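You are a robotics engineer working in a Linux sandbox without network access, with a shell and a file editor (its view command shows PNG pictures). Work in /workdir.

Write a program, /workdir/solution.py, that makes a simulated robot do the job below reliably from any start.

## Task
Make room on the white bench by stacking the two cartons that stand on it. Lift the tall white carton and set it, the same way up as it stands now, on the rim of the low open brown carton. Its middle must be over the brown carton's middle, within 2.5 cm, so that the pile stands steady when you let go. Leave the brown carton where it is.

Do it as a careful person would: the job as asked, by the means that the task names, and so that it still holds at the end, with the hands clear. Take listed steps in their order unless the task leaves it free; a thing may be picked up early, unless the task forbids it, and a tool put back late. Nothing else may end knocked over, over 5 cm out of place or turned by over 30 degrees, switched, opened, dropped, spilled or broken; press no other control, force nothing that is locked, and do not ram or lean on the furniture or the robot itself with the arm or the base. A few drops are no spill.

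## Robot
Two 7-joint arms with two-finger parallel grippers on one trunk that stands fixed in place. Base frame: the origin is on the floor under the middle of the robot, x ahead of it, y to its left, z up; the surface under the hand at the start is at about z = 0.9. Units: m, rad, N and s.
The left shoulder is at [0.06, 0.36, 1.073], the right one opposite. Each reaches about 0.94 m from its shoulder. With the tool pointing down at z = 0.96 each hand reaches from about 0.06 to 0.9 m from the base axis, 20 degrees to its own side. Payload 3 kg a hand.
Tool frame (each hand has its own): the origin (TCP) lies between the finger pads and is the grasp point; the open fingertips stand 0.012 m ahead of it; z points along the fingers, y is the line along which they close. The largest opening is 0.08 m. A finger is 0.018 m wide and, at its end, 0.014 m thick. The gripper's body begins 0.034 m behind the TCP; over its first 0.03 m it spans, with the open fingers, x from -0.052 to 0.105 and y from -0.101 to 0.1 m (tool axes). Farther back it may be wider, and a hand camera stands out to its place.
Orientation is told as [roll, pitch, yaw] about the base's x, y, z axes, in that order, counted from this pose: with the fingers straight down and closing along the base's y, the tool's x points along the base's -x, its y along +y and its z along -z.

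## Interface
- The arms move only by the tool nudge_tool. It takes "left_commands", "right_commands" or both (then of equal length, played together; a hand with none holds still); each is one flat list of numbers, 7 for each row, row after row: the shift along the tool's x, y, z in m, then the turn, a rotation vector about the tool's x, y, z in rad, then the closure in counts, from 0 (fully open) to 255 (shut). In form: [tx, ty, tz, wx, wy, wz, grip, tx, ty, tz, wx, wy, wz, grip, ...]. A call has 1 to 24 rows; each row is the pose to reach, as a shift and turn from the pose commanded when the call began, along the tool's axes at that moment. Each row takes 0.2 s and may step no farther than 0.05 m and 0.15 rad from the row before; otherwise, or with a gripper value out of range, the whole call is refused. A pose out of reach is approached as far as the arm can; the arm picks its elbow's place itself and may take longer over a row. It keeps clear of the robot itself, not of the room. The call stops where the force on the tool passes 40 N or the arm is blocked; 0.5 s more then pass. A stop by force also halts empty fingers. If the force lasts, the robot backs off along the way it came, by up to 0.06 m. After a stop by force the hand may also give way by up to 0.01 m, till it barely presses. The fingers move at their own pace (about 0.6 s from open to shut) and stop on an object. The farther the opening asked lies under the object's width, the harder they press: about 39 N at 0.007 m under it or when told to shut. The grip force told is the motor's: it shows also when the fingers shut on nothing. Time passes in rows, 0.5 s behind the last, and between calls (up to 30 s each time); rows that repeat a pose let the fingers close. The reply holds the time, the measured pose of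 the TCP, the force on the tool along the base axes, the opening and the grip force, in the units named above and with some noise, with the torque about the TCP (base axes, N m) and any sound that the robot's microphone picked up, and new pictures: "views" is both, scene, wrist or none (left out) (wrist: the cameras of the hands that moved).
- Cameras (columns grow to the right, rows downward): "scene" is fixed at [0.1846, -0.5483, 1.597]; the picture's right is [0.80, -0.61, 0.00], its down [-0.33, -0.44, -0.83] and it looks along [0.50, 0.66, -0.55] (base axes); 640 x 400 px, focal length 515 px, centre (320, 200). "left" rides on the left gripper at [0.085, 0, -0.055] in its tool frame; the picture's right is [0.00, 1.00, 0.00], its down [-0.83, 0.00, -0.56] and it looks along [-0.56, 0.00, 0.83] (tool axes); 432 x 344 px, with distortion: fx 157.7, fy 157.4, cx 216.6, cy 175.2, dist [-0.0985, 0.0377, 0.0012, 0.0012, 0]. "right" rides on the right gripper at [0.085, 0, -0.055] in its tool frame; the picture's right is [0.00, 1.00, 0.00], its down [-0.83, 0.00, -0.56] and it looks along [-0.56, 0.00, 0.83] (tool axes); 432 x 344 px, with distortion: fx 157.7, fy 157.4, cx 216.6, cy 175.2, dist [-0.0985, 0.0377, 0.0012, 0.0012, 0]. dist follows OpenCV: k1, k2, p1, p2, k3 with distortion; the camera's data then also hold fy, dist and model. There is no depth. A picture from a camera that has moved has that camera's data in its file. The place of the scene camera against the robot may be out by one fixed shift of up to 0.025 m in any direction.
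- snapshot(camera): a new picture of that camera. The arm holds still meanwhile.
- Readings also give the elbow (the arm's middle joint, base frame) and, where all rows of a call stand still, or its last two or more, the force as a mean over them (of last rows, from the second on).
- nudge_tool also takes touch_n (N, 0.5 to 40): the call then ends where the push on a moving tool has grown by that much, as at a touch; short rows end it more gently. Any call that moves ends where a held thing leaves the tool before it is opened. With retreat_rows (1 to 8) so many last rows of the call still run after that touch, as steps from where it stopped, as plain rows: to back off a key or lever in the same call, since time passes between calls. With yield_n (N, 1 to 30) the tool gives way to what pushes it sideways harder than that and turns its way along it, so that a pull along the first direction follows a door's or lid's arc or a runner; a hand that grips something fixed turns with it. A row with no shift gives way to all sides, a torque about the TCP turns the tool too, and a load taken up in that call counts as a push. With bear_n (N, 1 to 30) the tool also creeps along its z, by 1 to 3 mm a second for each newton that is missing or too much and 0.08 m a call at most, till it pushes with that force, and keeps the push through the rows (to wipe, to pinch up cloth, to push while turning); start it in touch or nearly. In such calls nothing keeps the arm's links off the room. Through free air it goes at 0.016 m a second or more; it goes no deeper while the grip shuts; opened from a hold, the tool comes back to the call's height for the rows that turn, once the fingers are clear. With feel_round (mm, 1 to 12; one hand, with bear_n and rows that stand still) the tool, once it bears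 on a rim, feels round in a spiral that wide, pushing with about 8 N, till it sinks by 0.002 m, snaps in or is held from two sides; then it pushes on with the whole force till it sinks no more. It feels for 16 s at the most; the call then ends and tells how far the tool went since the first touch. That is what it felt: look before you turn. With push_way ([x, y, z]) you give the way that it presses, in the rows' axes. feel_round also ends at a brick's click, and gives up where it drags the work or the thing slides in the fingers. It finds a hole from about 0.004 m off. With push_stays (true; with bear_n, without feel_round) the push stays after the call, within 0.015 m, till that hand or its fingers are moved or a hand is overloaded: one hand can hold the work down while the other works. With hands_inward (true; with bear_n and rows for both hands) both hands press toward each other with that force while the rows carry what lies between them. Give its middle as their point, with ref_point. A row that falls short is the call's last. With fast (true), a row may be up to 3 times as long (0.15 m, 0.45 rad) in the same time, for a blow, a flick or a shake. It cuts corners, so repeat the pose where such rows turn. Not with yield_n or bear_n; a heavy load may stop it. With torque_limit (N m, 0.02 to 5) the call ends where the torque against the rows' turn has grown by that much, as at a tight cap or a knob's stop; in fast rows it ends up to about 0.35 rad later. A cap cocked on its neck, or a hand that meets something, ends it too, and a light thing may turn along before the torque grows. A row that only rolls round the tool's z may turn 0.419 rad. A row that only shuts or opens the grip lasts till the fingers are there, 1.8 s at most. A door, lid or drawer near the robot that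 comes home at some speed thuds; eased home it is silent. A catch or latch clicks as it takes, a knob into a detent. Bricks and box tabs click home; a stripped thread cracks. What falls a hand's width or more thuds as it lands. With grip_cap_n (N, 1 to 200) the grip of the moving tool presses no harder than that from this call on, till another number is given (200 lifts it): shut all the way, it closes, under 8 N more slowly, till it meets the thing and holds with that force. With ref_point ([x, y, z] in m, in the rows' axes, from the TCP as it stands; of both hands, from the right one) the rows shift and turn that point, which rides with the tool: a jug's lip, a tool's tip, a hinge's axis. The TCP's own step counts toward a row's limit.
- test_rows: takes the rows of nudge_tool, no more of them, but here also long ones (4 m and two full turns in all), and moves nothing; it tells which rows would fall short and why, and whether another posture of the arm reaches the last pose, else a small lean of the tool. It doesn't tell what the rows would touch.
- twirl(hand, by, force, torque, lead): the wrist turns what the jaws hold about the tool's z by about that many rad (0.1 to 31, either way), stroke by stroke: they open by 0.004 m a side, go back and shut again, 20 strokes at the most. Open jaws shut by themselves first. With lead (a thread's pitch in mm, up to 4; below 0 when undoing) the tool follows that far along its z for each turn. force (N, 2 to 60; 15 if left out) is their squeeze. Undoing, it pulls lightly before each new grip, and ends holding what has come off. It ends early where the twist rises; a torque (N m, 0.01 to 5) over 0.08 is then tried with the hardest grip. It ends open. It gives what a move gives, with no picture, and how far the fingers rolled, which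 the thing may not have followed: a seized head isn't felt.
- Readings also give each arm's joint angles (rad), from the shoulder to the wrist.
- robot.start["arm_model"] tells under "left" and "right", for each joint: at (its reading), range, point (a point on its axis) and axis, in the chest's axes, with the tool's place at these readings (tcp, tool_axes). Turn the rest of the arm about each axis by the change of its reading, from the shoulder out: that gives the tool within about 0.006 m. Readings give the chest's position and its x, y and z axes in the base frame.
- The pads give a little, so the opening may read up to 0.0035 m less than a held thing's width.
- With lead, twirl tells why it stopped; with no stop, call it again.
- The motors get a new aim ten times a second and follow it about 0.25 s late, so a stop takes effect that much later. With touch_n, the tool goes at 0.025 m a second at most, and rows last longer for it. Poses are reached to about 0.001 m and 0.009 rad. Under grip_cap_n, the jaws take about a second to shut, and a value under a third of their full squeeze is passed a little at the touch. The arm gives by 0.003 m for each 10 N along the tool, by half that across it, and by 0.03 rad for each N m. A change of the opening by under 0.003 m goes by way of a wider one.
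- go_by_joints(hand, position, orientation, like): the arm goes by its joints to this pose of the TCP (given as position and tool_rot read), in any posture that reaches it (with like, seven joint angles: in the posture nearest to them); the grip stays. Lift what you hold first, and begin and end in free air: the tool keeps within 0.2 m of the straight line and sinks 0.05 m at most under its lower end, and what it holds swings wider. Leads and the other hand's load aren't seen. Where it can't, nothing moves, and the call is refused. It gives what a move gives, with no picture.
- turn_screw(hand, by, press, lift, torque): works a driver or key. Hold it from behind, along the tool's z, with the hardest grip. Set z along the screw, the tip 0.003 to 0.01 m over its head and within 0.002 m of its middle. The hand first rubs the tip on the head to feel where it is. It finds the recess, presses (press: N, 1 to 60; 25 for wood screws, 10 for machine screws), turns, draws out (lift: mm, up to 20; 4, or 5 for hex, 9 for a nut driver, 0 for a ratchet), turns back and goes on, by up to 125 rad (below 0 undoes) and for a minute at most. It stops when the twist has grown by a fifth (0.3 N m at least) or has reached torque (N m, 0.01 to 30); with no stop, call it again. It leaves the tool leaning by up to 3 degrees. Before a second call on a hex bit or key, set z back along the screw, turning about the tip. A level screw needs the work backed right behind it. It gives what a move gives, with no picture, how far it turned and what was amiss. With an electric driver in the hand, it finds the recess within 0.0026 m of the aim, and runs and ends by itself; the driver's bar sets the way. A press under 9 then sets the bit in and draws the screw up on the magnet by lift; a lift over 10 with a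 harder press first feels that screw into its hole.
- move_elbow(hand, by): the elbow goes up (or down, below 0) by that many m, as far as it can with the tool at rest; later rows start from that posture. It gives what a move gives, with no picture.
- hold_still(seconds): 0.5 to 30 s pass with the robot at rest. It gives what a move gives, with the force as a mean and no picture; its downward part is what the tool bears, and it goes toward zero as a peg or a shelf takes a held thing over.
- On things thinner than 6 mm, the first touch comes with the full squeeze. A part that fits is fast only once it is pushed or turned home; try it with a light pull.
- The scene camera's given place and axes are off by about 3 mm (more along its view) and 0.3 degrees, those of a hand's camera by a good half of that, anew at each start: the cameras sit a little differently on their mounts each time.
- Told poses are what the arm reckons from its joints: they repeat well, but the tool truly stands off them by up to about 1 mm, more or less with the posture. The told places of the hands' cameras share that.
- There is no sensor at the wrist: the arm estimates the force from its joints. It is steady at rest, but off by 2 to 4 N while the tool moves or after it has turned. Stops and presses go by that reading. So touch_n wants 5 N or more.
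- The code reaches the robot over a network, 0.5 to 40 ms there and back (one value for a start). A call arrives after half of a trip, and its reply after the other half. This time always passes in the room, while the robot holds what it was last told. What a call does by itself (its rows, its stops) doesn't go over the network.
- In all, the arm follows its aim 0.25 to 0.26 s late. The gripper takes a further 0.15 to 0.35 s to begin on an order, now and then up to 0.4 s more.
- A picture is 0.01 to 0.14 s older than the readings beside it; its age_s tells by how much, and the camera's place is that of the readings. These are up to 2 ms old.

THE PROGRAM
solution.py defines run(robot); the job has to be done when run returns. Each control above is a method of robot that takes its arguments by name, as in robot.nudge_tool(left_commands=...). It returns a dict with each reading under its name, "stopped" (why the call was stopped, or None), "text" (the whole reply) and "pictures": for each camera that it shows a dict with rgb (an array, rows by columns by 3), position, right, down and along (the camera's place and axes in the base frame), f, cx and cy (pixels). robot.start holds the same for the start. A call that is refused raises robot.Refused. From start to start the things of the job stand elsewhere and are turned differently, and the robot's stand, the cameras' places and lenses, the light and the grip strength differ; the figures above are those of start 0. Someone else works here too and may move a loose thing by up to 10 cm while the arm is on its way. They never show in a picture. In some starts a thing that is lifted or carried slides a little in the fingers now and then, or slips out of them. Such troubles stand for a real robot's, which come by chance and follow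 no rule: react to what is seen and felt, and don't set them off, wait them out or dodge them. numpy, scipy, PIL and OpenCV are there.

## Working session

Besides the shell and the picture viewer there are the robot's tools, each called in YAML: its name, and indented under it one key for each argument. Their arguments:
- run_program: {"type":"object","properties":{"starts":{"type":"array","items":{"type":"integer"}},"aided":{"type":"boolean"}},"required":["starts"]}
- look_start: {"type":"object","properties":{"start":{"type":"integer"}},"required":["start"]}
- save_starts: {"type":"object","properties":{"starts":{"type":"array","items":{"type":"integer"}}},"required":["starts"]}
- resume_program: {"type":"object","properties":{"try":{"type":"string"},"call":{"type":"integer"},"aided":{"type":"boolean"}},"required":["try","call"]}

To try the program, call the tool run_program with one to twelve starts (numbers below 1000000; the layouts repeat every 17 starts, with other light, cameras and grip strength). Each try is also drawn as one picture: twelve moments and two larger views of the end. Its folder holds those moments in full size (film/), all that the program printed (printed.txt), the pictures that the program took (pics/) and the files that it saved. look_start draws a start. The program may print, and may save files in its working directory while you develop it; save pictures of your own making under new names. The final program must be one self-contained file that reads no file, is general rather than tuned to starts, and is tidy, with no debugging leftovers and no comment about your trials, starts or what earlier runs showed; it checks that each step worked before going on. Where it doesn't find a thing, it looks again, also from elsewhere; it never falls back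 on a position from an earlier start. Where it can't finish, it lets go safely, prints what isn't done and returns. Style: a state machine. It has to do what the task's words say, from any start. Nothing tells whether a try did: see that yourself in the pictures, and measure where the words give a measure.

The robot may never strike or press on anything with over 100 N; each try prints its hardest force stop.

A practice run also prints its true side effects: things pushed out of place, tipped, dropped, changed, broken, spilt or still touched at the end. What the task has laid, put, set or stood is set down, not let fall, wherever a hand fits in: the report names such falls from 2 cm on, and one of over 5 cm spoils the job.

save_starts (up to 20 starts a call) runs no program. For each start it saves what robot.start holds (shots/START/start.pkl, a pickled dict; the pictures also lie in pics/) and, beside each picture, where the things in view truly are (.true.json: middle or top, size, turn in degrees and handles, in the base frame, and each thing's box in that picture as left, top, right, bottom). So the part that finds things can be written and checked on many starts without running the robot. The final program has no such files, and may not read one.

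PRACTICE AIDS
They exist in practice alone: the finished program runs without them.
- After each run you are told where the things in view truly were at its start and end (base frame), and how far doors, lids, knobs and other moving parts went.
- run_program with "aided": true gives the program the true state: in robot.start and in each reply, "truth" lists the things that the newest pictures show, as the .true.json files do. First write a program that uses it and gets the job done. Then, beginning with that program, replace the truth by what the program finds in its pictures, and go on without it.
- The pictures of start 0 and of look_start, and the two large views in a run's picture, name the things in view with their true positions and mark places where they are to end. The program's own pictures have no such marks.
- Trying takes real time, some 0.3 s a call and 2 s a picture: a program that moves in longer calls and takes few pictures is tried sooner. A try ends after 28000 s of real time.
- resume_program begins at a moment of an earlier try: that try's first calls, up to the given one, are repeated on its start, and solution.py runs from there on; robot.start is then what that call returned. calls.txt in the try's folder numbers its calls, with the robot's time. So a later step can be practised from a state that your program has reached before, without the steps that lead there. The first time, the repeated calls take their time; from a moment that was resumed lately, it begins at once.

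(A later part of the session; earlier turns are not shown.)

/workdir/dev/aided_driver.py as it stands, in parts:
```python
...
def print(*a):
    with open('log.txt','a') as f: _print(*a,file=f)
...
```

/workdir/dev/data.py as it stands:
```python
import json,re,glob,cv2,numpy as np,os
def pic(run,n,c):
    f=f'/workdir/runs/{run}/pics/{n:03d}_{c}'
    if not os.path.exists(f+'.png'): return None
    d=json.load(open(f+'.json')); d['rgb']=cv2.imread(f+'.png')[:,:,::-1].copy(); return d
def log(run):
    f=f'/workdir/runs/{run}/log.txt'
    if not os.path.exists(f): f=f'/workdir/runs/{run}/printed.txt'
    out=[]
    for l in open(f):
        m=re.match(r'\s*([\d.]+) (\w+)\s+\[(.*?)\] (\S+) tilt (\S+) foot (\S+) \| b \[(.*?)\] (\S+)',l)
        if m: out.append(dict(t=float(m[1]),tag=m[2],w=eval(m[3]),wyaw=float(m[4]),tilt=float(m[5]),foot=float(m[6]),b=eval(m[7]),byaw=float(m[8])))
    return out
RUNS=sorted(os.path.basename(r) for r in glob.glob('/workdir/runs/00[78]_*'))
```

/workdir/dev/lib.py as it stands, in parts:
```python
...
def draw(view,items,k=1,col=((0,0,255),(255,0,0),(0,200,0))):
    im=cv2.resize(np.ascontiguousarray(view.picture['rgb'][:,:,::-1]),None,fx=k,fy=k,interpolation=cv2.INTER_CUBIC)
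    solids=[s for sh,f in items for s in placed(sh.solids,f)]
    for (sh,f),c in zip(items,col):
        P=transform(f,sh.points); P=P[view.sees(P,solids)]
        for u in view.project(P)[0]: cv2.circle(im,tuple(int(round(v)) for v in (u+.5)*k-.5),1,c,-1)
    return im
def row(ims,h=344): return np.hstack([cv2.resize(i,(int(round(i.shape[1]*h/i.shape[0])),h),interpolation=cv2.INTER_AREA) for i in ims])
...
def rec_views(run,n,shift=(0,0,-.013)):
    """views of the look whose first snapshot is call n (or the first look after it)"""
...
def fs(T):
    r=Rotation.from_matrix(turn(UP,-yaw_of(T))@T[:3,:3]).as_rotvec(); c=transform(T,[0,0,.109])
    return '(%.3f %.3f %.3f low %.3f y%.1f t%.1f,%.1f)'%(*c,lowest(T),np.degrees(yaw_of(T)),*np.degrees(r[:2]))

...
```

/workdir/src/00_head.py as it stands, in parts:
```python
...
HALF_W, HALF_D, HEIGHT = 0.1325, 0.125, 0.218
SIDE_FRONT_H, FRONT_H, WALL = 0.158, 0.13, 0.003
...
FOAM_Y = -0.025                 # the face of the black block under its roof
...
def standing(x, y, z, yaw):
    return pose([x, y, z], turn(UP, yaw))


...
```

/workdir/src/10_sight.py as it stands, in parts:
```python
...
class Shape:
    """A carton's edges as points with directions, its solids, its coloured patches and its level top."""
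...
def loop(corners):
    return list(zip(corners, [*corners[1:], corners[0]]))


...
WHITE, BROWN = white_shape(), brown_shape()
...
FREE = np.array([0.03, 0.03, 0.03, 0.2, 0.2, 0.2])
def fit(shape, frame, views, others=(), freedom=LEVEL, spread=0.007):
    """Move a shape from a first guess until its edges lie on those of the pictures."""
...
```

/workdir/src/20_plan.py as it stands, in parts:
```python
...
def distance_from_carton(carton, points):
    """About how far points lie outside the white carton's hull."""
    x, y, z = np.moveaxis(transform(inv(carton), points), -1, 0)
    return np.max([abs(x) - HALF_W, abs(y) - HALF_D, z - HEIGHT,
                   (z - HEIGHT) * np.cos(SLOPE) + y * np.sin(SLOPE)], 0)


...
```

```bash
cd /workdir; grep -v "follow brown\|shift \|follow white" runs/011_start1/log.txt | cut -c1-170 | awk '/TRUE/{t=$0; sub(/^ *#[0-9]+ TRUE/,"",t); last=t; next} /->/{print $0, "|", substr(last,1,62); next} {print}' | sed 's/  */ /g' | head -190
```

```text
 #1 t2.0 nudge [1, -1, 0] 79.9 [2, 0, 0] 79.9 
 search white (0.476 -0.086 z0.900 y94.6 t-0.0,0.0) e0.70 c0.93 n234 m5.9 d0.4 v2
 search brown (0.655 0.177 z0.900 y168.3 t0.0,-0.0) e0.63 c0.99 n68 m3.1 d1.0 v2
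survey -> choose | [0.478, -0.086, 1.009] 95.0 tilt 0 foot 0.9 | b [0.656, 0.181
 #6 t7.0 nudge [-1, 0, 0] 79.9 [0, 1, 0] 79.9 
choose -> approach way0 L1 R1 turn 0 draw 0.00 | [0.478, -0.086, 1.009] 95.0 tilt 0 foot 0.9 | b [0.656, 0.181
 #10 t8.6 nudge [-2, 0, 1] 79.9 [-1, 2, 2] 79.9 
 #14 t12.2 nudge [0, 0, 0] 79.9 [1, -2, 0] 79.9 
approach -> grip | [0.478, -0.086, 1.009] 95.0 tilt 0 foot 0.9 | b [0.656, 0.181
 #15 t14.5 nudge [0, -1, 0] 2.9 [1, -2, 0] 2.9 
grip -> carry {'left': 2, 'right': 0} | [0.478, -0.084, 1.009] 95.0 tilt 0 foot 0.9 | b [0.656, 0.181
 #20 t15.8 nudge [2, -1, 0] 4.3 [1, -3, -8] 3.8 
carry -> carry {'left': -4, 'right': -1} | [0.478, -0.091, 1.019] 94.0 tilt 4 foot 0.9 | b [0.656, 0.181
 #25 t17.3 nudge [-1, -1, 0] 5.0 [1, -2, -8] 7.4 
 hunt white (0.479 -0.091 z0.954 y97.3 t-1.9,-0.8) e0.44 c1.00 n151 m2.3 d0.7 v3
 hunt white (0.488 -0.114 z0.940 y87.2 t0.3,17.5) e0.62 c0.95 n199 m4.8 d0.4 v3
carry -> turn_back {'left': 76, 'right': 1} | [0.489, -0.114, 1.044] 87.0 tilt 18 foot 0.9 | b [0.656, 0.18
turn_back -> carry | [0.489, -0.114, 1.044] 87.0 tilt 18 foot 0.9 | b [0.656, 0.18
 #30 t25.2 nudge [0, 0, 1] 0.0 [-1, -2, -6] 8.6 stopped in row 1 (left hand): the held thing left the tool; the commanded pose is now the measured one
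carry -> rescue {'left': 76, 'right': 80} | [0.489, -0.114, 1.044] 87.0 tilt 18 foot 0.9 | b [0.656, 0.18
 #31 t26.2 hold_ [0, 0, 0] 0.0 [0, -2, -6] 8.6 
 hunt white (0.486 -0.132 z0.906 y88.0 t8.5,14.4) e0.34 c0.66 n229 m0.6 d0.6 v3
rescue -> lay_down {'left': 76, 'right': 80} | [0.488, -0.115, 1.045] 87.0 tilt 18 foot 0.9 | b [0.656, 0.18
 #35 t31.9 nudge [1, 0, -1] 0.0 [0, -2, -6] 8.6 
 #36 t32.9 nudge [0, 0, 0] 0.0 [1, 1, -6] 8.6 
 hunt white (0.481 -0.124 z0.898 y88.4 t5.4,8.2) e0.32 c0.72 n261 m0.6 d0.9 v3
lay_down -> release | [0.483, -0.114, 1.047] 87.0 tilt 18 foot 0.901 | b [0.656, 0.
 #40 t39.1 nudge [2, -2, -1] 79.9 [1, 1, 0] 79.9 
release -> withdraw | [0.483, -0.114, 1.047] 87.0 tilt 18 foot 0.901 | b [0.656, 0.
 #41 t40.4 nudge [0, 0, 0] 79.9 [1, 0, 0] 79.9 
 search white (0.491 -0.117 z0.900 y89.9 t-0.0,0.0) e0.75 c1.00 n341 m9.2 d0.3 v3
 #45 t43.8 nudge [1, 0, -1] 79.9 [0, 0, -1] 79.9 
withdraw -> survey | [0.493, -0.118, 1.009] 90.0 tilt 0 foot 0.9 | b [0.656, 0.181
 #46 t45.9 nudge [3, -1, 0] 79.9 [1, 0, -1] 79.9 
survey -> choose | [0.493, -0.118, 1.009] 90.0 tilt 0 foot 0.9 | b [0.656, 0.181
 #51 t49.6 nudge [0, -1, 0] 79.9 [0, -1, 0] 79.9 
choose -> approach way0 L1 R1 turn -15 draw 0.00 | [0.493, -0.118, 1.009] 90.0 tilt 0 foot 0.9 | b [0.656, 0.181
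 #55 t51.2 nudge [2, -1, 0] 79.9 [1, -1, 1] 79.9 
 #59 t54.8 nudge [0, 0, 0] 79.9 [-1, 1, -2] 79.9 
approach -> grip | [0.493, -0.118, 1.009] 90.0 tilt 0 foot 0.9 | b [0.656, 0.181
 #60 t56.7 nudge [0, -4, 0] 2.9 [-1, 4, -2] 2.9 
grip -> carry {'left': 2, 'right': 0} | [0.493, -0.117, 1.009] 90.0 tilt 0 foot 0.9 | b [0.656, 0.181
 #65 t58.0 nudge [0, -4, -6] 2.9 [0, 4, -4] 2.9 
carry -> carry {'left': 6, 'right': 1} | [0.491, -0.119, 1.03] 90.0 tilt 0 foot 0.92 | b [0.656, 0.181
 #70 t59.5 nudge [-1, 0, -6] 5.0 [1, 2, -1] 3.8 
 hunt white (0.494 -0.107 z0.962 y92.0 t0.2,-7.5) e0.82 c0.98 n154 m6.9 d0.5 v3
carry -> turn_back {'left': 2, 'right': 31} | [0.495, -0.108, 1.071] 92.0 tilt 7 foot 0.946 | b [0.656, 0.1
turn_back -> carry | [0.495, -0.108, 1.071] 92.0 tilt 7 foot 0.946 | b [0.656, 0.1
 #75 t64.4 nudge [-1, -1, -5] 2.9 [1, 2, -4] 2.9 
carry -> carry {'left': 2, 'right': 31} | [0.491, -0.118, 1.083] 90.0 tilt 1 foot 0.97 | b [0.656, 0.18
 #80 t65.8 nudge [-2, -1, -5] 2.9 [1, 4, -4] 2.9 
carry -> lower {'left': 2, 'right': 30} | [0.492, -0.119, 1.032] 90.0 tilt 0 foot 0.922 | b [0.656, 0.1
 #85 t67.1 nudge [0, -3, -5] 2.9 [-1, 6, -2] 2.9 
 #89 t69.0 nudge [1, -4, -5] 3.1 [-1, 2, -1] 2.9 stopped in row 6 (right hand): the force on the tool changed by as much as was asked; the commanded pose now l
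lower -> release {'left': 2, 'right': 30} offset 337.2 | [0.492, -0.114, 1.011] 91.0 tilt 1 foot 0.9 | b [0.656, 0.181
 #93 t71.2 nudge [0, -1, -1] 79.9 [0, -1, 0] 79.9 
release -> withdraw | [0.492, -0.114, 1.011] 91.0 tilt 1 foot 0.9 | b [0.656, 0.181
 #94 t72.6 nudge [1, -1, -2] 79.9 [0, -2, -2] 79.9 
 #98 t74.0 nudge [1, -1, 0] 79.9 [0, -3, -2] 79.9 
withdraw -> survey | [0.492, -0.115, 1.009] 91.0 tilt 0 foot 0.9 | b [0.656, 0.181
 #99 t76.2 nudge [1, -2, 0] 79.9 [0, 0, -1] 79.9 
survey -> choose | [0.492, -0.115, 1.009] 91.0 tilt 0 foot 0.9 | b [0.656, 0.181
 #104 t80.8 nudge [2, -2, 0] 79.9 [-1, -1, -1] 79.9 
choose -> approach way0 L1 R1 turn -15 draw 0.00 | [0.492, -0.115, 1.009] 91.0 tilt 0 foot 0.9 | b [0.656, 0.181
 #108 t82.4 nudge [0, 0, -1] 79.9 [1, -2, -1] 79.9 
 #112 t85.9 nudge [-1, 0, 1] 79.9 [0, 0, -1] 79.9 
approach -> grip | [0.492, -0.115, 1.009] 91.0 tilt 0 foot 0.9 | b [0.656, 0.181
 #113 t87.8 nudge [0, -4, 1] 2.9 [1, 3, 0] 2.9 
grip -> carry {'left': 3, 'right': 1} | [0.492, -0.114, 1.009] 91.0 tilt 0 foot 0.9 | b [0.656, 0.181
 #118 t89.1 nudge [2, -6, -4] 2.9 [-2, 4, -2] 2.9 
carry -> carry {'left': 6, 'right': 2} | [0.49, -0.116, 1.03] 90.0 tilt 0 foot 0.92 | b [0.656, 0.181]
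 #123 t90.5 nudge [-1, -4, -6] 4.3 [-2, 4, 0] 4.6 
carry -> carry {'left': 6, 'right': 18} | [0.492, -0.109, 1.076] 91.0 tilt 5 foot 0.955 | b [0.656, 0.1
 #128 t92.2 nudge [2, -1, -5] 3.1 [-2, -1, -2] 3.4 
carry -> carry {'left': 4, 'right': 21} | [0.492, -0.113, 1.136] 91.0 tilt 2 foot 1.022 | b [0.656, 0.1
 #133 t94.1 nudge [1, 1, -5] 3.1 [-3, -2, -2] 3.1 
carry -> carry {'left': 4, 'right': 22} | [0.533, -0.04, 1.135] 87.0 tilt 1 foot 1.024 | b [0.656, 0.18
 #138 t96.0 nudge [0, 1, -5] 3.1 [-4, -1, -1] 3.4 
carry -> carry {'left': 7, 'right': 27} | [0.573, 0.034, 1.135] 84.0 tilt 1 foot 1.023 | b [0.656, 0.18
 #143 t97.8 nudge [1, 2, -5] 2.9 [-2, -2, -1] 3.1 
carry -> carry {'left': 12, 'right': 29} | [0.614, 0.108, 1.138] 80.0 tilt 1 foot 1.027 | b [0.656, 0.18
 #148 t99.7 nudge [2, 2, -6] 3.1 [-2, -3, -1] 3.6 
carry -> lower {'left': 9, 'right': 31} | [0.655, 0.183, 1.141] 76.0 tilt 2 foot 1.027 | b [0.656, 0.18
 #153 t101.3 nudge [2, 3, -5] 2.9 [0, -3, 0] 3.1 
 #157 t103.6 nudge [1, 1, -4] 2.9 [-2, -2, 0] 3.1 stopped in row 6 (right hand): the force on the tool changed by as much as was asked; the commanded pose now l
 #161 t104.8 nudge [1, 1, -4] 2.9 [0, -1, 5] 3.1 
 #165 t105.9 nudge [2, 1, -3] 2.9 [0, -2, 10] 3.1 
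lower -> rescue {'left': 12, 'right': 22} offset 0.5 | [0.653, 0.18, 1.089] 76.0 tilt 1 foot 0.979 | b [0.654, 0.181
 #169 t107.2 hold_ [2, 2, -3] 2.9 [-1, -2, 10] 3.1 
 search brown (0.744 0.079 z0.900 y164.7 t-0.0,-0.0) e0.15 c0.31 n44 m-0.1 d3.0 v3
rescue -> turn_back {'left': 11, 'right': 22} | [0.653, 0.18, 1.089] 76.0 tilt 1 foot 0.979 | b [0.654, 0.181
turn_back -> carry | [0.653, 0.18, 1.089] 76.0 tilt 1 foot 0.979 | b [0.654, 0.181
 #174 t109.8 nudge [2, 3, -8] 3.4 [-1, -2, 0] 3.6 
carry -> carry {'left': 14, 'right': 28} | [0.655, 0.183, 1.14] 76.0 tilt 2 foot 1.027 | b [0.654, 0.181
 #179 t111.7 nudge [2, 3, -6] 3.1 [-1, -1, 0] 3.4 
carry -> carry {'left': 14, 'right': 25} | [0.611, 0.107, 1.145] 79.0 tilt 1 foot 1.032 | b [0.654, 0.18
 #184 t113.5 nudge [2, 1, -7] 3.1 [-2, 1, -1] 3.4 
carry -> carry {'left': 13, 'right': 21} | [0.57, 0.034, 1.144] 83.0 tilt 1 foot 1.031 | b [0.654, 0.181
 #189 t115.3 nudge [0, 2, -6] 3.1 [-1, -2, -2] 3.6 
carry -> carry {'left': 4, 'right': 16} | [0.529, -0.04, 1.143] 88.0 tilt 2 foot 1.029 | b [0.654, 0.18
 #194 t117.1 nudge [1, 1, -7] 3.1 [-3, 0, -2] 3.1 
carry -> carry {'left': 3, 'right': 16} | [0.49, -0.115, 1.136] 91.0 tilt 1 foot 1.025 | b [0.654, 0.18
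 #199 t118.5 nudge [2, -1, -5] 3.1 [-3, 2, -1] 3.1 
carry -> carry {'left': 3, 'right': 16} | [0.49, -0.115, 1.084] 91.0 tilt 1 foot 0.973 | b [0.654, 0.18
 #204 t120.0 nudge [-1, 0, -3] 2.9 [-4, 0, -2] 3.1 
carry -> lower {'left': 7, 'right': 16} | [0.491, -0.116, 1.031] 91.0 tilt 0 foot 0.921 | b [0.654, 0.1
 #209 t121.0 nudge [2, -2, -6] 3.4 [-3, 4, 0] 3.6 
 #213 t123.0 nudge [1, 0, -6] 3.1 [-1, 0, 0] 3.4 stopped in row 6 (right hand): the force on the tool changed by as much as was asked; the commanded pose now l
lower -> release {'left': 4, 'right': 21} offset 335.9 | [0.49, -0.112, 1.011] 92.0 tilt 1 foot 0.9 | b [0.654, 0.181]
 #217 t125.2 nudge [1, -1, -1] 79.9 [1, 0, 0] 79.9 
release -> withdraw | [0.49, -0.112, 1.011] 92.0 tilt 1 foot 0.9 | b [0.654, 0.181]
 #218 t126.6 nudge [1, 0, -2] 79.9 [1, -1, -1] 79.9 
 #222 t127.9 nudge [0, 0, 0] 79.9 [1, -1, -1] 79.9 
withdraw -> survey | [0.49, -0.111, 1.009] 91.0 tilt 0 foot 0.9 | b [0.654, 0.181]
 #223 t130.2 nudge [1, -2, -2] 79.9 [1, -2, 0] 79.9 
survey -> choose | [0.49, -0.111, 1.009] 91.0 tilt 0 foot 0.9 | b [0.654, 0.181]
 #228 t134.8 nudge [0, -1, 0] 79.9 [-1, -2, 0] 79.9 
choose -> approach way0 L1 R1 turn -15 draw 0.00 | [0.49, -0.111, 1.009] 91.0 tilt 0 foot 0.9 | b [0.654, 0.181]
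 #232 t136.4 nudge [0, -1, 0] 79.9 [0, -1, 1] 79.9 
 #236 t140.0 nudge [0, 1, -2] 79.9 [0, 0, -1] 79.9 
approach -> grip | [0.49, -0.111, 1.009] 91.0 tilt 0 foot 0.9 | b [0.654, 0.181]
 #237 t141.7 nudge [0, -3, -1] 2.9 [0, 3, 0] 2.9 
grip -> carry {'left': 2, 'right': 0} | [0.49, -0.11, 1.009] 91.0 tilt 0 foot 0.9 | b [0.654, 0.181] 
 #242 t143.0 nudge [-1, -1, -7] 3.8 [2, 2, -2] 4.3 
 hunt white (0.490 -0.107 z0.913 y93.1 t-0.6,-3.9) e0.83 c0.99 n127 m6.4 d0.5 v3
carry -> carry {'left': 2, 'right': 18} | [0.49, -0.108, 1.023] 92.0 tilt 4 foot 0.905 | b [0.654, 0.18
 #247 t148.9 nudge [-1, 1, -2] 5.5 [0, -1, -6] 4.3 stopped in row 3 (left hand): the force on the tool passed its limit at 40 N (the readings are from after the 
 hunt white (0.490 -0.117 z0.914 y92.7 t1.0,4.0) e0.53 c0.99 n210 m4.0 d0.5 v3
 hunt white (0.491 -0.126 z0.913 y90.1 t1.1,6.1) e0.73 c0.90 n186 m5.3 d0.4 v3
carry -> rescue {'left': 47, 'right': 18} | [0.492, -0.124, 1.023] 90.0 tilt 6 foot 0.9 | b [0.654, 0.181
 #251 t159.4 hold_ [1, 1, -4] 6.5 [0, -2, -6] 4.3 
rescue -> turn_back {'left': 47, 'right': 18} | [0.492, -0.124, 1.023] 90.0 tilt 6 foot 0.9 | b [0.654, 0.181
turn_back -> carry | [0.492, -0.124, 1.023] 90.0 tilt 6 foot 0.9 | b [0.654, 0.181
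 #256 t161.2 nudge [2, 0, -2] 0.0 [0, -1, -6] 4.1 
carry -> rescue {'left': 47, 'right': 18} | [0.492, -0.124, 1.023] 90.0 tilt 6 foot 0.9 | b [0.654, 0.181
 #257 t162.2 hold_ [1, 0, -2] 0.0 [0, -1, -6] 4.1 
 hunt white (0.490 -0.124 z0.910 y90.6 t-0.1,5.4) e0.71 c0.94 n196 m5.7 d0.4 v3
rescue -> regrasp {'left': 72, 'right': 18} | [0.49, -0.122, 1.021] 90.0 tilt 5 foot 0.9 | b [0.654, 0.181]
 #261 t168.8 nudge [0, 0, -2] 0.0 [1, -1, -7] 4.1 
 #262 t170.5 nudge [-1, 0, -1] 79.9 [1, -2, -6] 4.1 
regrasp -> approach way0 L1 R1 turn 0 draw 0.00 | [0.49, -0.122, 1.021] 90.0 tilt 5 foot 0.9 | b [0.654, 0.181]
 #267 t172.0 nudge [1, 0, -3] 79.9 [0, -1, -6] 4.1 
 #271 t175.4 nudge [-2, 0, 1] 79.9 [0, 0, -7] 4.1 
approach -> grip | [0.49, -0.122, 1.021] 90.0 tilt 5 foot 0.9 | b [0.654, 0.181]
 #272 t177.2 nudge [-2, 2, 1] 2.9 [1, -2, -6] 4.1 
grip -> carry {'left': 0, 'right': 19} | [0.49, -0.123, 1.021] 90.0 tilt 5 foot 0.9 | b [0.654, 0.181]
 #277 t178.7 nudge [0, -1, -2] 2.9 [2, 0, -3] 2.9 
carry -> carry {'left': 0, 'right': 16} | [0.489, -0.136, 1.055] 90.0 tilt 1 foot 0.945 | b [0.654, 0.1
 #282 t180.6 nudge [0, 0, -5] 2.9 [-1, -1, -3] 3.1 
carry -> carry {'left': 2, 'right': 15} | [0.491, -0.133, 1.136] 90.0 tilt 1 foot 1.025 | b [0.654, 0.1
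 #287 t182.5 nudge [-1, 3, -4] 3.1 [1, -4, -2] 3.4 
carry -> carry {'left': 1, 'right': 17} | [0.53, -0.053, 1.135] 91.0 tilt 1 foot 1.023 | b [0.654, 0.18
 #292 t184.4 nudge [-1, 2, -5] 3.1 [0, -4, -2] 3.4 
carry -> carry {'left': 1, 'right': 20} | [0.571, 0.024, 1.135] 91.0 tilt 1 foot 1.023 | b [0.654, 0.18
 #297 t186.3 nudge [-1, 4, -5] 2.9 [0, -5, -3] 3.1 
carry -> carry {'left': 6, 'right': 24} | [0.613, 0.102, 1.135] 90.0 tilt 1 foot 1.024 | b [0.654, 0.18
 #302 t188.2 nudge [0, 3, -3] 3.1 [1, -3, -2] 3.1 
carry -> lower {'left': 11, 'right': 28} | [0.653, 0.181, 1.139] 91.0 tilt 1 foot 1.027 | b [0.654, 0.18
 #307 t189.7 nudge [-2, 4, -5] 3.1 [1, -2, -1] 3.4 
 #311 t191.9 nudge [2, 3, -1] 2.9 [0, -4, 4] 3.1 
 #315 t193.4 nudge [0, 4, -5] 2.9 [1, -2, 2] 2.9 stopped in row 2 (right hand): the force on the tool changed by as much as was asked; the commanded pose now l
 #319 t194.9 nudge [1, 2, -4] 2.9 [0, -1, 2] 2.9 stopped in row 2 (right hand): the force on the tool changed by as much as was asked; the commanded pose now l
lower -> release {'left': 4, 'right': 24} offset 3.2 | [0.651, 0.179, 1.089] 91.0 tilt 0 foot 0.98 | b [0.653, 0.179
 #323 t197.1 nudge [1, -1, 1] 79.9 [0, 0, 1] 79.9 
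release -> withdraw | [0.651, 0.179, 1.089] 91.0 tilt 0 foot 0.98 | b [0.653, 0.179
 #324 t198.4 nudge [0, -1, -1] 79.9 [0, 1, 0] 79.9 
 #328 t200.0 nudge [1, 0, 0] 79.9 [0, 1, -1] 79.9 
withdraw -> survey | [0.651, 0.179, 1.089] 91.0 tilt 0 foot 0.98 | b [0.653, 0.179
 #329 t202.5 nudge [2, 0, 0] 79.9 [1, 0, 1] 79.9 
 search brown (0.615 0.196 z0.900 y171.8 t0.0,0.0) e0.11 c0.17 n81 m-0.0 d3.5 v3
survey -> inspect | [0.651, 0.179, 1.089] 91.0 tilt 0 foot 0.98 | b [0.653, 0.179
 #334 t206.5 nudge [3, -1, 1] 79.9 [-1, 1, 1] 79.9 
 search brown (0.613 0.182 z0.900 y169.4 t0.0,-0.0) e0.15 c0.29 n95 m-0.1 d1.8 v3
 #338 t210.7 nudge [2, -1, 0] 79.9 [0, 0, 1] 79.9 
inspect -> None offset 5.1 | [0.651, 0.179, 1.089] 91.0 tilt 0 foot 0.98 | b [0.653, 0.179
real time 667
```

```bash
cd /workdir; awk '/#13[0-9] |#14[0-9] |#15[0-9] |#16[0-9] /{on=1} /#17[0-9] /{on=0} on' runs/011_start1/log.txt | cut -c1-130 | grep -v "follow brown"; tail -14 runs/011_start1/log.txt | cut -c1-130
python3 - <<'E'
import pickle,numpy as np
for run in ('011_start1','011_start5','009_start8','009_start13'):
    rec=pickle.load(open(f'runs/{run}/rec.pkl','rb'))
    print(run,max(r.get('left_gripper_force',0) for n,nm,k,r in rec),max(r.get('right_gripper_force',0) for n,nm,k,r in rec))
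rec=pickle.load(open(f'runs/011_start1/rec.pkl','rb'))
print([k for k in rec[25][3]],rec[25][1])
for n,nm,k,r in rec[19:31]:
    if 'clock' in r: print(n,nm,r['clock'],r['left_grip_width'],r['right_grip_width'],r['left_gripper_force'],r['right_gripper_force'],r['left_wrist_force'],r['right_wrist_force'])
print(rec[246][3]['text'][-420:])
E
```

```text
   #131 TRUE [0.492, -0.113, 1.136] 91.0 tilt 2 foot 1.022 | b [0.656, 0.181] -12.0
     follow white (0.492 -0.117 z1.025 y90.3 t0.7,-0.9) e0.77 c1.00 n147 m6.3 d0.4 v3
carry -> carry  {'left': 4, 'right': 21} 
   #133 t94.1 nudge [1, 1, -5] 3.1 [-3, -2, -2] 3.1 
   #136 TRUE [0.533, -0.04, 1.135] 87.0 tilt 1 foot 1.024 | b [0.656, 0.181] -12.0
     follow white (0.532 -0.044 z1.024 y86.3 t-0.1,-0.1) e0.65 c0.99 n150 m4.8 d0.5 v3
carry -> carry  {'left': 4, 'right': 22} 
   #138 t96.0 nudge [0, 1, -5] 3.1 [-4, -1, -1] 3.4 
   #141 TRUE [0.573, 0.034, 1.135] 84.0 tilt 1 foot 1.023 | b [0.656, 0.181] -12.0
     follow white (0.573 0.031 z1.021 y83.0 t0.5,-0.5) e0.74 c0.91 n148 m5.0 d0.5 v3
carry -> carry  {'left': 7, 'right': 27} 
   #143 t97.8 nudge [1, 2, -5] 2.9 [-2, -2, -1] 3.1 
   #146 TRUE [0.614, 0.108, 1.138] 80.0 tilt 1 foot 1.027 | b [0.656, 0.181] -12.0
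     follow white (0.614 0.104 z1.021 y78.9 t0.5,0.6) e0.78 c0.83 n145 m4.4 d0.6 v3
carry -> carry  {'left': 12, 'right': 29} 
   #148 t99.7 nudge [2, 2, -6] 3.1 [-2, -3, -1] 3.6 
   #151 TRUE [0.655, 0.183, 1.141] 76.0 tilt 2 foot 1.027 | b [0.656, 0.181] -12.0
     follow white (0.656 0.180 z1.025 y75.7 t0.7,-1.0) e0.82 c0.80 n118 m4.0 d0.8 v3
carry -> lower  {'left': 9, 'right': 31} 
   #153 t101.3 nudge [2, 3, -5] 2.9 [0, -3, 0] 3.1 
   #156 TRUE [0.655, 0.18, 1.109] 76.0 tilt 1 foot 0.996 | b [0.656, 0.181] -12.0
     follow white (0.656 0.177 z0.991 y75.5 t-0.7,0.4) e0.71 c0.82 n144 m3.7 d0.8 v3
   #157 t103.6 nudge [1, 1, -4] 2.9 [-2, -2, 0] 3.1 stopped in row 6 (right hand): the force on the tool changed by as much as was
   #160 TRUE [0.653, 0.18, 1.09] 76.0 tilt 1 foot 0.979 | b [0.654, 0.181] -12.0
     follow white (0.655 0.177 z0.971 y75.7 t-0.4,0.7) e0.73 c0.81 n127 m3.5 d0.8 v3
   #161 t104.8 nudge [1, 1, -4] 2.9 [0, -1, 5] 3.1 
   #164 TRUE [0.653, 0.18, 1.09] 76.0 tilt 1 foot 0.979 | b [0.654, 0.18] -12.0
     follow white (0.656 0.177 z0.970 y75.6 t0.1,0.3) e0.83 c0.79 n125 m4.1 d0.7 v3
   #165 t105.9 nudge [2, 1, -3] 2.9 [0, -2, 10] 3.1 
   #168 TRUE [0.653, 0.18, 1.089] 76.0 tilt 1 foot 0.979 | b [0.654, 0.181] -12.0
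     follow white (0.656 0.177 z0.970 y76.0 t0.2,0.5) e0.82 c0.79 n127 m4.0 d0.7 v3
lower -> rescue  {'left': 12, 'right': 22} offset 0.5
   #169 t107.2 hold_ [2, 2, -3] 2.9 [-1, -2, 10] 3.1 
     follow white (0.648 0.181 z0.980 y91.2 t-0.0,-0.0) e0.76 c1.00 n386 m10.0 d0.3 v3
     follow brown (0.652 0.172 z0.900 y168.5 t0.0,-0.0) e0.44 c0.81 n32 m0.7 d2.1 v3
     search brown (0.615 0.196 z0.900 y171.8 t0.0,0.0) e0.11 c0.17 n81 m-0.0 d3.5 v3
     shift [  2.  -6. -14.] 126
survey -> inspect   
   #334 t206.5 nudge [3, -1, 1] 79.9 [-1, 1, 1] 79.9 
   #337 TRUE [0.651, 0.179, 1.089] 91.0 tilt 0 foot 0.98 | b [0.653, 0.179] -12.0
     follow white (0.650 0.180 z0.978 y91.2 t-0.0,0.1) e0.78 c1.00 n339 m9.9 d0.4 v3
     follow white (0.648 0.181 z0.980 y91.3 t-0.0,0.0) e0.77 c1.00 n339 m9.5 d0.3 v3
     follow brown (0.653 0.174 z0.900 y168.9 t0.0,-0.0) e0.46 c1.00 n47 m1.5 d1.3 v3
     search brown (0.613 0.182 z0.900 y169.4 t0.0,-0.0) e0.15 c0.29 n95 m-0.1 d1.8 v3
   #338 t210.7 nudge [2, -1, 0] 79.9 [0, 0, 1] 79.9 
inspect -> None   offset 5.1
real time 667
011_start1 21.6 22.5
011_start5 23.3 23.5
009_start8 28.6 17.4
009_start13 19.3 24.4
['stopped', 'text', 'taken', 'truth'] snapshot
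20 nudge_tool 15.8 0.0043 0.0038 20.0 21.2 [2.5, -0.9, -0.2] [0.7, -2.8, -7.5]
25 nudge_tool 17.3 0.005 0.0074 0.0 22.5 [-0.9, -1.1, -0.2] [0.7, -2.2, -8.5]
30 nudge_tool 25.2 0.0 0.0086 16.3 21.1 [0.3, -0.4, 0.6] [-0.8, -1.9, -6.4]
31 hold_still 26.2 0.0 0.0086 15.9 20.9 [0.4, -0.5, -0.2] [-0.5, -2.1, -5.9]
rn about the tool's z of: [4.712, -2.094]
right joints allow a turn about the tool's z of: [2.618, -4.712]
chest position: [-0.0003, 0.0, 1.0729]
chest axes: [[1.0, 0.0, 0.0003], [0.0, 1.0, -0.0002], [-0.0003, 0.0002, 1.0]]
stops so far: 1, the hardest at 40 N
stopped in row 3 (left hand): the force on the tool passed its limit at 40 N (the readings are from after the stop); the commanded pose is now the measured one
```

```bash
cd /workdir; cat > dev/short.sh <<'E'
#!/bin/bash
grep -v "follow brown\|shift \|follow white" /workdir/runs/$1/log.txt | cut -c1-150 | awk '/TRUE/{t=$0; sub(/^ *#[0-9]+ TRUE/,"",t); last=t; next} /->/{print $0, "|", substr(last,1,50); next} {print}' | sed 's/  */ /g'
E
chmod +x dev/short.sh; dev/short.sh 011_start5 | sed -n 10,60p
```

```text
 #15 t15.1 nudge [1, 0, -1] 3.0 [2, 1, 0] 3.0 
grip -> carry {'left': -1, 'right': 0} | [0.565, -0.143, 1.009] 132.0 tilt 0 foot 0.9 | b 
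 #20 t16.4 nudge [-2, 2, -6] 3.6 [3, 0, 0] 3.6 
carry -> carry {'left': -1, 'right': 11} | [0.561, -0.138, 1.019] 133.0 tilt 4 foot 0.901 | 
 #25 t18.2 nudge [-1, 2, 0] 0.0 [0, 0, -7] 8.0 
carry -> rescue {'left': -1, 'right': 11} | [0.561, -0.138, 1.019] 133.0 tilt 4 foot 0.901 | 
 #26 t19.2 hold_ [-1, 1, 0] 0.0 [0, 0, -8] 8.0 
 hunt white (0.597 -0.154 z0.934 y124.9 t-1.0,15.8) e0.78 c0.97 n170 m6.6 d0.5 v3
rescue -> regrasp {'left': 81, 'right': 22} | [0.597, -0.154, 1.04] 126.0 tilt 15 foot 0.9 | b 
 #30 t23.4 nudge [0, 0, 0] 0.0 [0, 1, -5] 7.8 stopped in row 1 (left hand): the held thing left the tool; the commanded pose is now the measured one
 #31 t25.2 nudge [-1, 1, 0] 79.8 [1, 0, -4] 7.6 
regrasp -> approach way0 L1 R1 turn 0 draw 0.00 | [0.597, -0.154, 1.04] 126.0 tilt 15 foot 0.9 | b 
 #36 t26.7 nudge [-1, 0, 1] 79.8 [1, 1, -4] 7.6 
 #40 t30.0 nudge [1, -1, -1] 79.8 [1, 1, -5] 7.6 
approach -> grip | [0.597, -0.154, 1.04] 126.0 tilt 15 foot 0.9 | b 
 #41 t31.6 nudge [4, -3, 1] 3.0 [-1, 2, -5] 7.6 
grip -> carry {'left': -2, 'right': 24} | [0.596, -0.152, 1.039] 126.0 tilt 15 foot 0.9 | b
 #46 t33.6 nudge [2, -1, -4] 3.0 [-1, 5, -6] 3.0 
carry -> carry {'left': -2, 'right': 22} | [0.613, -0.176, 1.098] 125.0 tilt 2 foot 0.985 | 
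 #51 t34.8 nudge [2, 1, -5] 3.0 [2, 0, -2] 3.0 
carry -> carry {'left': -1, 'right': 23} | [0.612, -0.174, 1.134] 125.0 tilt 1 foot 1.022 | 
 #56 t36.6 nudge [0, 2, -5] 3.0 [3, 0, -3] 3.0 
 search brown (0.572 0.187 z0.900 y175.7 t-0.0,0.0) e0.41 c0.85 n75 m1.0 d0.9 v3
carry -> carry {'left': -1, 'right': 25} | [0.603, -0.084, 1.135] 125.0 tilt 0 foot 1.026 | 
 #61 t39.3 nudge [0, 2, -4] 3.0 [0, 0, -2] 3.0 
 search brown (0.733 -0.437 z0.900 y90.6 t0.0,0.0) e0.35 c0.63 n19 m0.2 d3.9 v3
carry -> carry {'left': -3, 'right': 24} | [0.594, 0.005, 1.136] 125.0 tilt 0 foot 1.026 | b
 #66 t41.8 nudge [-1, 1, -3] 3.0 [1, -2, -4] 3.0 
 search brown (0.751 -0.412 z0.900 y0.6 t0.0,0.0) e0.50 c0.63 n13 m0.4 d3.9 v3
carry -> carry {'left': -2, 'right': 27} | [0.586, 0.095, 1.133] 125.0 tilt 0 foot 1.024 | b
 #71 t44.4 nudge [-1, 1, -5] 3.0 [3, 0, -3] 3.0 
 search brown (0.607 0.153 z0.900 y87.9 t0.0,0.0) e0.18 c0.35 n50 m-0.1 d1.8 v3
carry -> lower {'left': -2, 'right': 28} | [0.577, 0.184, 1.134] 125.0 tilt 0 foot 1.024 | b
 #76 t47.1 nudge [0, 0, -3] 3.0 [-1, 2, -4] 3.0 
 #80 t49.0 nudge [0, 0, -1] 3.0 [0, 0, -4] 3.0 stopped in row 6 (left hand): the force on the tool changed by as much as was asked; the commanded po
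lower -> release {'left': -2, 'right': 23} offset 2.2 | [0.577, 0.183, 1.09] 125.0 tilt 0 foot 0.98 | b [
 #84 t51.2 nudge [0, 0, 1] 80.0 [0, 0, 0] 80.0 
release -> withdraw | [0.577, 0.183, 1.09] 125.0 tilt 0 foot 0.98 | b [
 #85 t52.6 nudge [0, -1, 0] 80.0 [-1, 0, -1] 80.0 
 #89 t54.1 nudge [1, -1, 0] 80.0 [3, -1, -4] 80.0 
withdraw -> survey | [0.578, 0.183, 1.089] 125.0 tilt 0 foot 0.98 | b 
 #90 t56.7 nudge [2, 0, -1] 80.0 [1, 1, -1] 80.0 
 search brown (0.552 0.128 z0.900 y126.2 t-0.0,-0.0) e0.14 c0.25 n105 m-0.1 d1.5 v3
survey -> inspect | [0.578, 0.183, 1.089] 125.0 tilt 0 foot 0.98 | b 
 #95 t60.9 nudge [1, 0, -1] 80.0 [0, 1, 0] 80.0 
 search brown (0.559 0.166 z0.900 y34.4 t-0.0,-0.0) e0.24 c0.55 n81 m-0.0 d1.5 v3
 #99 t65.2 nudge [1, 0, 0] 80.0 [2, 1, -3] 80.0 
inspect -> None offset 1.7 | [0.578, 0.183, 1.089] 125.0 tilt 0 foot 0.98 | b 
real time 189
```

```bash
cd /workdir; cat > dev/t11.py <<'E'
from lib import *
V,tools=rec_views('011_start1',166,(.002,-.006,-.014)); vs=list(V.values())
true=standing(.653,.18,.980,np.radians(76))
est=standing(.656,.177,.970,np.radians(76))
for nm,f in (('true',true),('est',est)):
    for sel in (vs,vs[:2],vs[:1],vs[1:2],vs[2:]):
        s=fit(WHITE,f,sel,[],FREE); print(nm,len(sel),fs(s.frame),'e%.2f c%.2f n%d m%.1f'%(s.edges,s.colours,s.votes,s.merit),(s.doubt[:3]*1000).round(1))
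cv2.imwrite('pics/m1.png',np.vstack([row([draw(v,[(WHITE,f)],2) for v in vs],400) for f in (true,est)]))
E
cd dev; python3 t11.py 2>&1 | tail -12; ls pics 2>/dev/null | head -3
```

```text
true 3 (0.653 0.178 1.082 low 0.972 y75.7 t-0.2,0.2) e0.81 c0.84 n109 m4.1 [0.8 0.4 0.8]
true 2 (0.657 0.177 1.083 low 0.973 y75.5 t-0.3,0.2) e0.82 c0.79 n67 m2.9 [28.4  7.4  0.8]
true 1 (0.653 0.178 1.088 low 0.978 y75.4 t0.2,0.4) e0.98 c0.94 n31 m3.6 [29.   7.4 29.2]
true 1 (0.653 0.181 1.084 low 0.973 y77.1 t0.2,-0.9) e0.91 c0.43 n28 m0.6 [29.   8.1  1. ]
true 1 (0.647 0.185 1.095 low 0.984 y75.9 t0.3,-0.7) e0.92 c1.00 n49 m4.7 [3.9 4.1 8.1]
est 3 (0.655 0.177 1.080 low 0.970 y75.8 t0.2,0.2) e0.85 c0.77 n120 m3.9 [0.8 0.4 0.6]
est 2 (0.684 0.170 1.080 low 0.969 y75.6 t0.5,0.2) e0.71 c0.71 n102 m2.3 [1.3 0.5 0.5]
est 1 (0.656 0.177 1.077 low 0.967 y75.5 t0.1,0.3) e0.98 c0.92 n38 m3.8 [28.9  7.5  2.9]
est 1 (0.656 0.179 1.082 low 0.969 y76.4 t1.5,-0.3) e0.89 c0.22 n30 m0.2 [28.9  8.2  1. ]
est 1 (0.649 0.183 1.092 low 0.981 y76.0 t0.4,-0.7) e0.91 c1.00 n49 m4.7 [3.9 4.1 8.1]
```

```bash
cd /workdir; python3 dev/t11.py >/dev/null; ls -la pics/m1.png
```

```text
-rw-r--r-- 1 agent agent 1751372 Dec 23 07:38 pics/m1.png
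```

View /workdir/pics/m1.png

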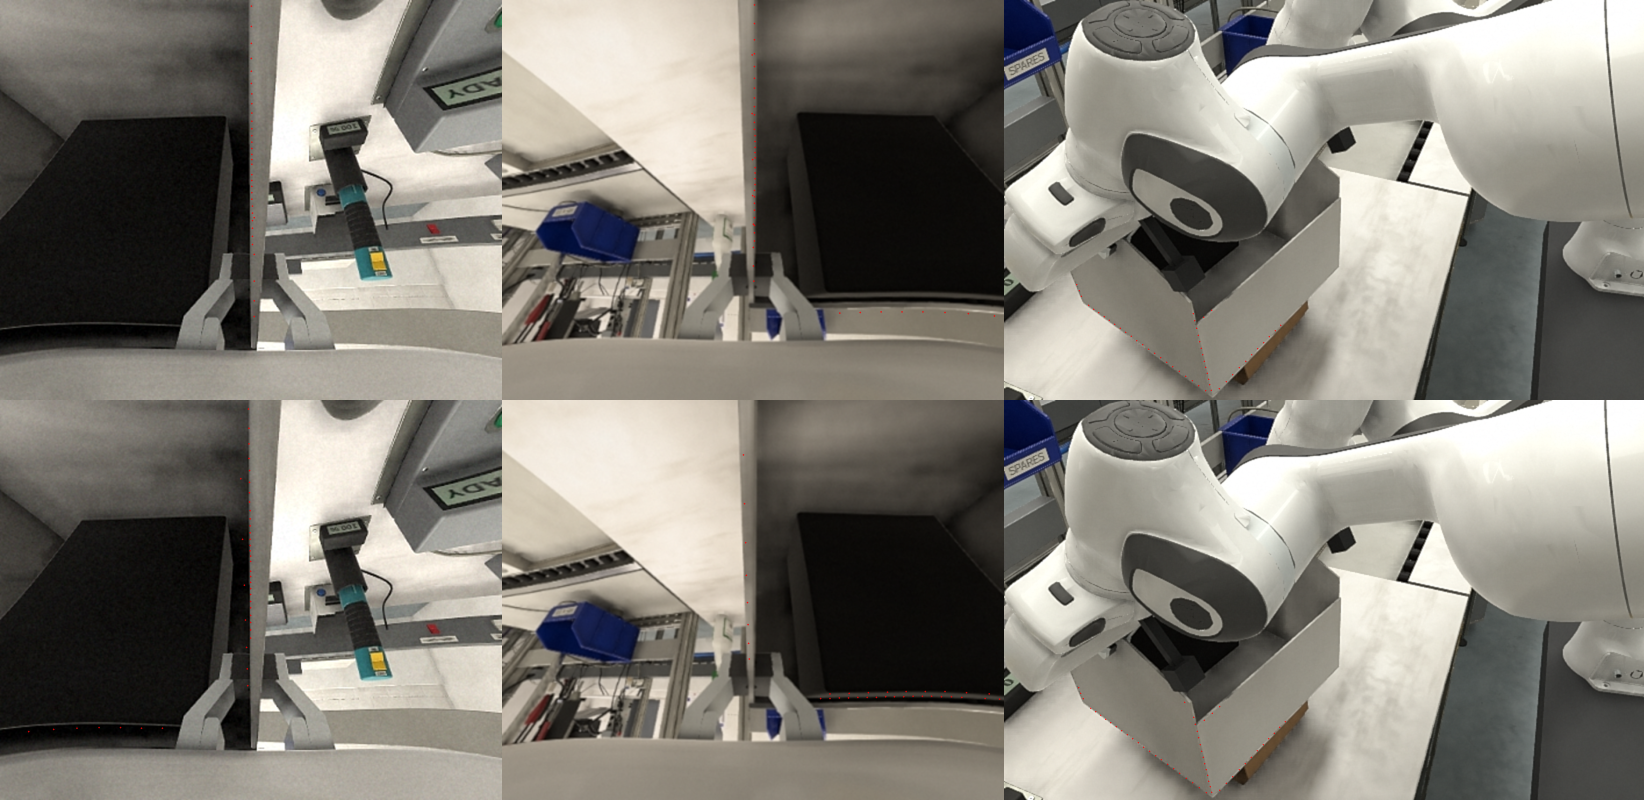

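```bash
cd /workdir; cat dev/t6.py; cat >> dev/lib.py <<'E'
import re as _re
def looks(run):
    """(first call of look, true centre, yaw, tilt, foot, brown xy, brown yaw), and the camera shift"""
    out=[];shift=(0,0,-.013)
    for l in open(f'/workdir/runs/{run}/log.txt'):
        m=_re.match(r'\s*#(\d+) TRUE (\[.*?\]) (\S+) tilt (\S+) foot (\S+) \| b (\[.*?\]) (\S+)',l)
        if m: out.append((int(m[1])-2,np.array(eval(m[2])),float(m[3]),float(m[4]),float(m[5]),eval(m[6]),float(m[7])))
        m=_re.match(r'\s*shift \[(.*?)\]',l)
        if m: shift=np.array(m[1].split(),float)/1000
    return out,shift
E
cat > dev/t12.py <<'E'
from lib import *
import itertools
def variant(drop,foam):
    x, y = HALF_W - 0.0005, HALF_D - 0.0005
    side = [(-y, 0), (y, 0), (y, SIDE_FRONT_H), (0, HEIGHT), (-y, HEIGHT)]
    edges = [edge for s in (-x, x) for edge in loop([(s, *corner) for corner in side])]
    edges += [((-x, *at), (x, *at)) for at in (side[0], side[1], (y, FRONT_H), (0.0,HEIGHT-drop), side[4])]
    if foam: edges+=[((-.085,FOAM_Y,.209),(.085,FOAM_Y,.209))]
    return Shape('white',edges,WHITE.solids,WHITE.patches,WHITE.top,WHITE.top_middle)
VS={'A':variant(0,0),'B':variant(.002,0),'B3':variant(.003,0),'C':variant(.002,1)}
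cases=[]
for run in ('011_start1','011_start5'):
    L,sh=looks(run)
    for n,c,yaw,tilt,foot,b,by in L[::2]:
        if tilt<=1:
            V,tools=rec_views(run,n,sh); T=standing(c[0],c[1],c[2]-.109,np.radians(yaw))
            if distance_from_carton(T,tools['left'][:3,3])<0: cases.append((run,n,list(V.values()),T))
print(len(cases))
for k,sh in VS.items():
    E=[];Q=[]
    for run,n,vs,T in cases:
        f=T
        for _ in range(2): s=fit(sh,f,vs,[],FREE); f=s.frame
        E.append((inv(T)@f@[0,0,.109,1])[:3]-[0,0,.109]); Q.append(s.edges)
    E=np.array(E)*1000; print(k,'mean',E.mean(0).round(1),'max',abs(E).max(0).round(1),'e %.2f'%np.mean(Q),E[:,2].round().astype(int))
E
python3 dev/t12.py
```

```text
from lib import *
for r in data.RUNS:
    V=run_views(r,1);tw,tb=true_frames(data.log(r)[1]); hv=[V['left'],V['right']]
    w=fit(WHITE,tw,hv); b=fit(BROWN,tb,hv,placed(WHITE.solids,w.frame))
    ev=shift_evidence(V['scene'],[(WHITE,w.frame),(BROWN,b.frame)]); sh=SHIFTS[ev.argmax()]
    far=np.linalg.norm(np.cross(SHIFTS-sh,V['scene'].axes[2]),axis=1)>.012
    print(r,'shift',(sh*1000).round(),'ev %.0f rival %.0f'%(ev.max(),ev[far].max()),'true-based',(SHIFTS[shift_evidence(V['scene'],[(WHITE,tw),(BROWN,tb)]).argmax()]*1000).round())
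    for n,L in seq(r):
        if r not in sys.argv[1:] and L['tag']=='carry': continue
        V=run_views(r,n,widths={h:(.003 if L['tag']=='carry' else .08) for h in HANDS}); V['scene'].eye+=sh
        tw,tb=true_frames(L); tw[2,3]=L['w'][2]-.109
        w=fit(WHITE,shifted(tw,[.003,-.003,0]),V.values(),placed(BROWN.solids,tb),FREE if L['tag']=='carry' else LEVEL)
        b=fit(BROWN,shifted(tb,[.003,-.003,0]),V.values(),placed(WHITE.solids,w.frame))
        c=transform(w.frame,[0,0,.109])-L['w']
        print('   %-6s W %s %5.1f° tilt %.1f/%d e%.2f c%.2f n%3d m%.1f d%s | B %s e%.2f c%.2f n%3d m%.1f d%s'%(L['tag'],(c*1000).round().astype(int),np.degrees(wrap(yaw_of(w.frame)-yaw_of(tw))),np.degrees(tilt_of(w.frame)),L['tilt'],w.edges,w.colours,w.votes,w.merit,(w.doubt[:2]*1000).round(1),err(b.frame,tb),b.edges,b.colours,b.votes,b.merit,(b.doubt[:2]*1000).round(1)))
20
A mean [-1.2  0.1 -3. ] max [ 4.8  2.4 10.1] e 0.77 [ -1  -1  -1  -3  -5 -10  -8  -5  -2  -3  -2  -2  -2  -4  -2  -5  -1  -1
  -1  -2]
B mean [-1.   0.3 -2.4] max [4.7 2.4 8.5] e 0.76 [-1 -1 -1 -3 -4 -8 -6 -4 -1 -3 -1 -2 -2 -4 -2 -3  0  0  0 -1]
B3 mean [-0.9  0.4 -2.2] max [4.8 1.8 7. ] e 0.76 [-1  0  0 -3 -4 -7 -5 -4 -1 -3 -1 -2 -2 -4 -2 -4  0  0  0 -1]
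C mean [-0.4  1.  -0.9] max [3.9 2.3 2.4] e 0.77 [-1 -1 -1 -2 -1 -1 -2 -1 -1 -1 -1 -1 -1 -2 -1 -1  0  0  0  0]
```

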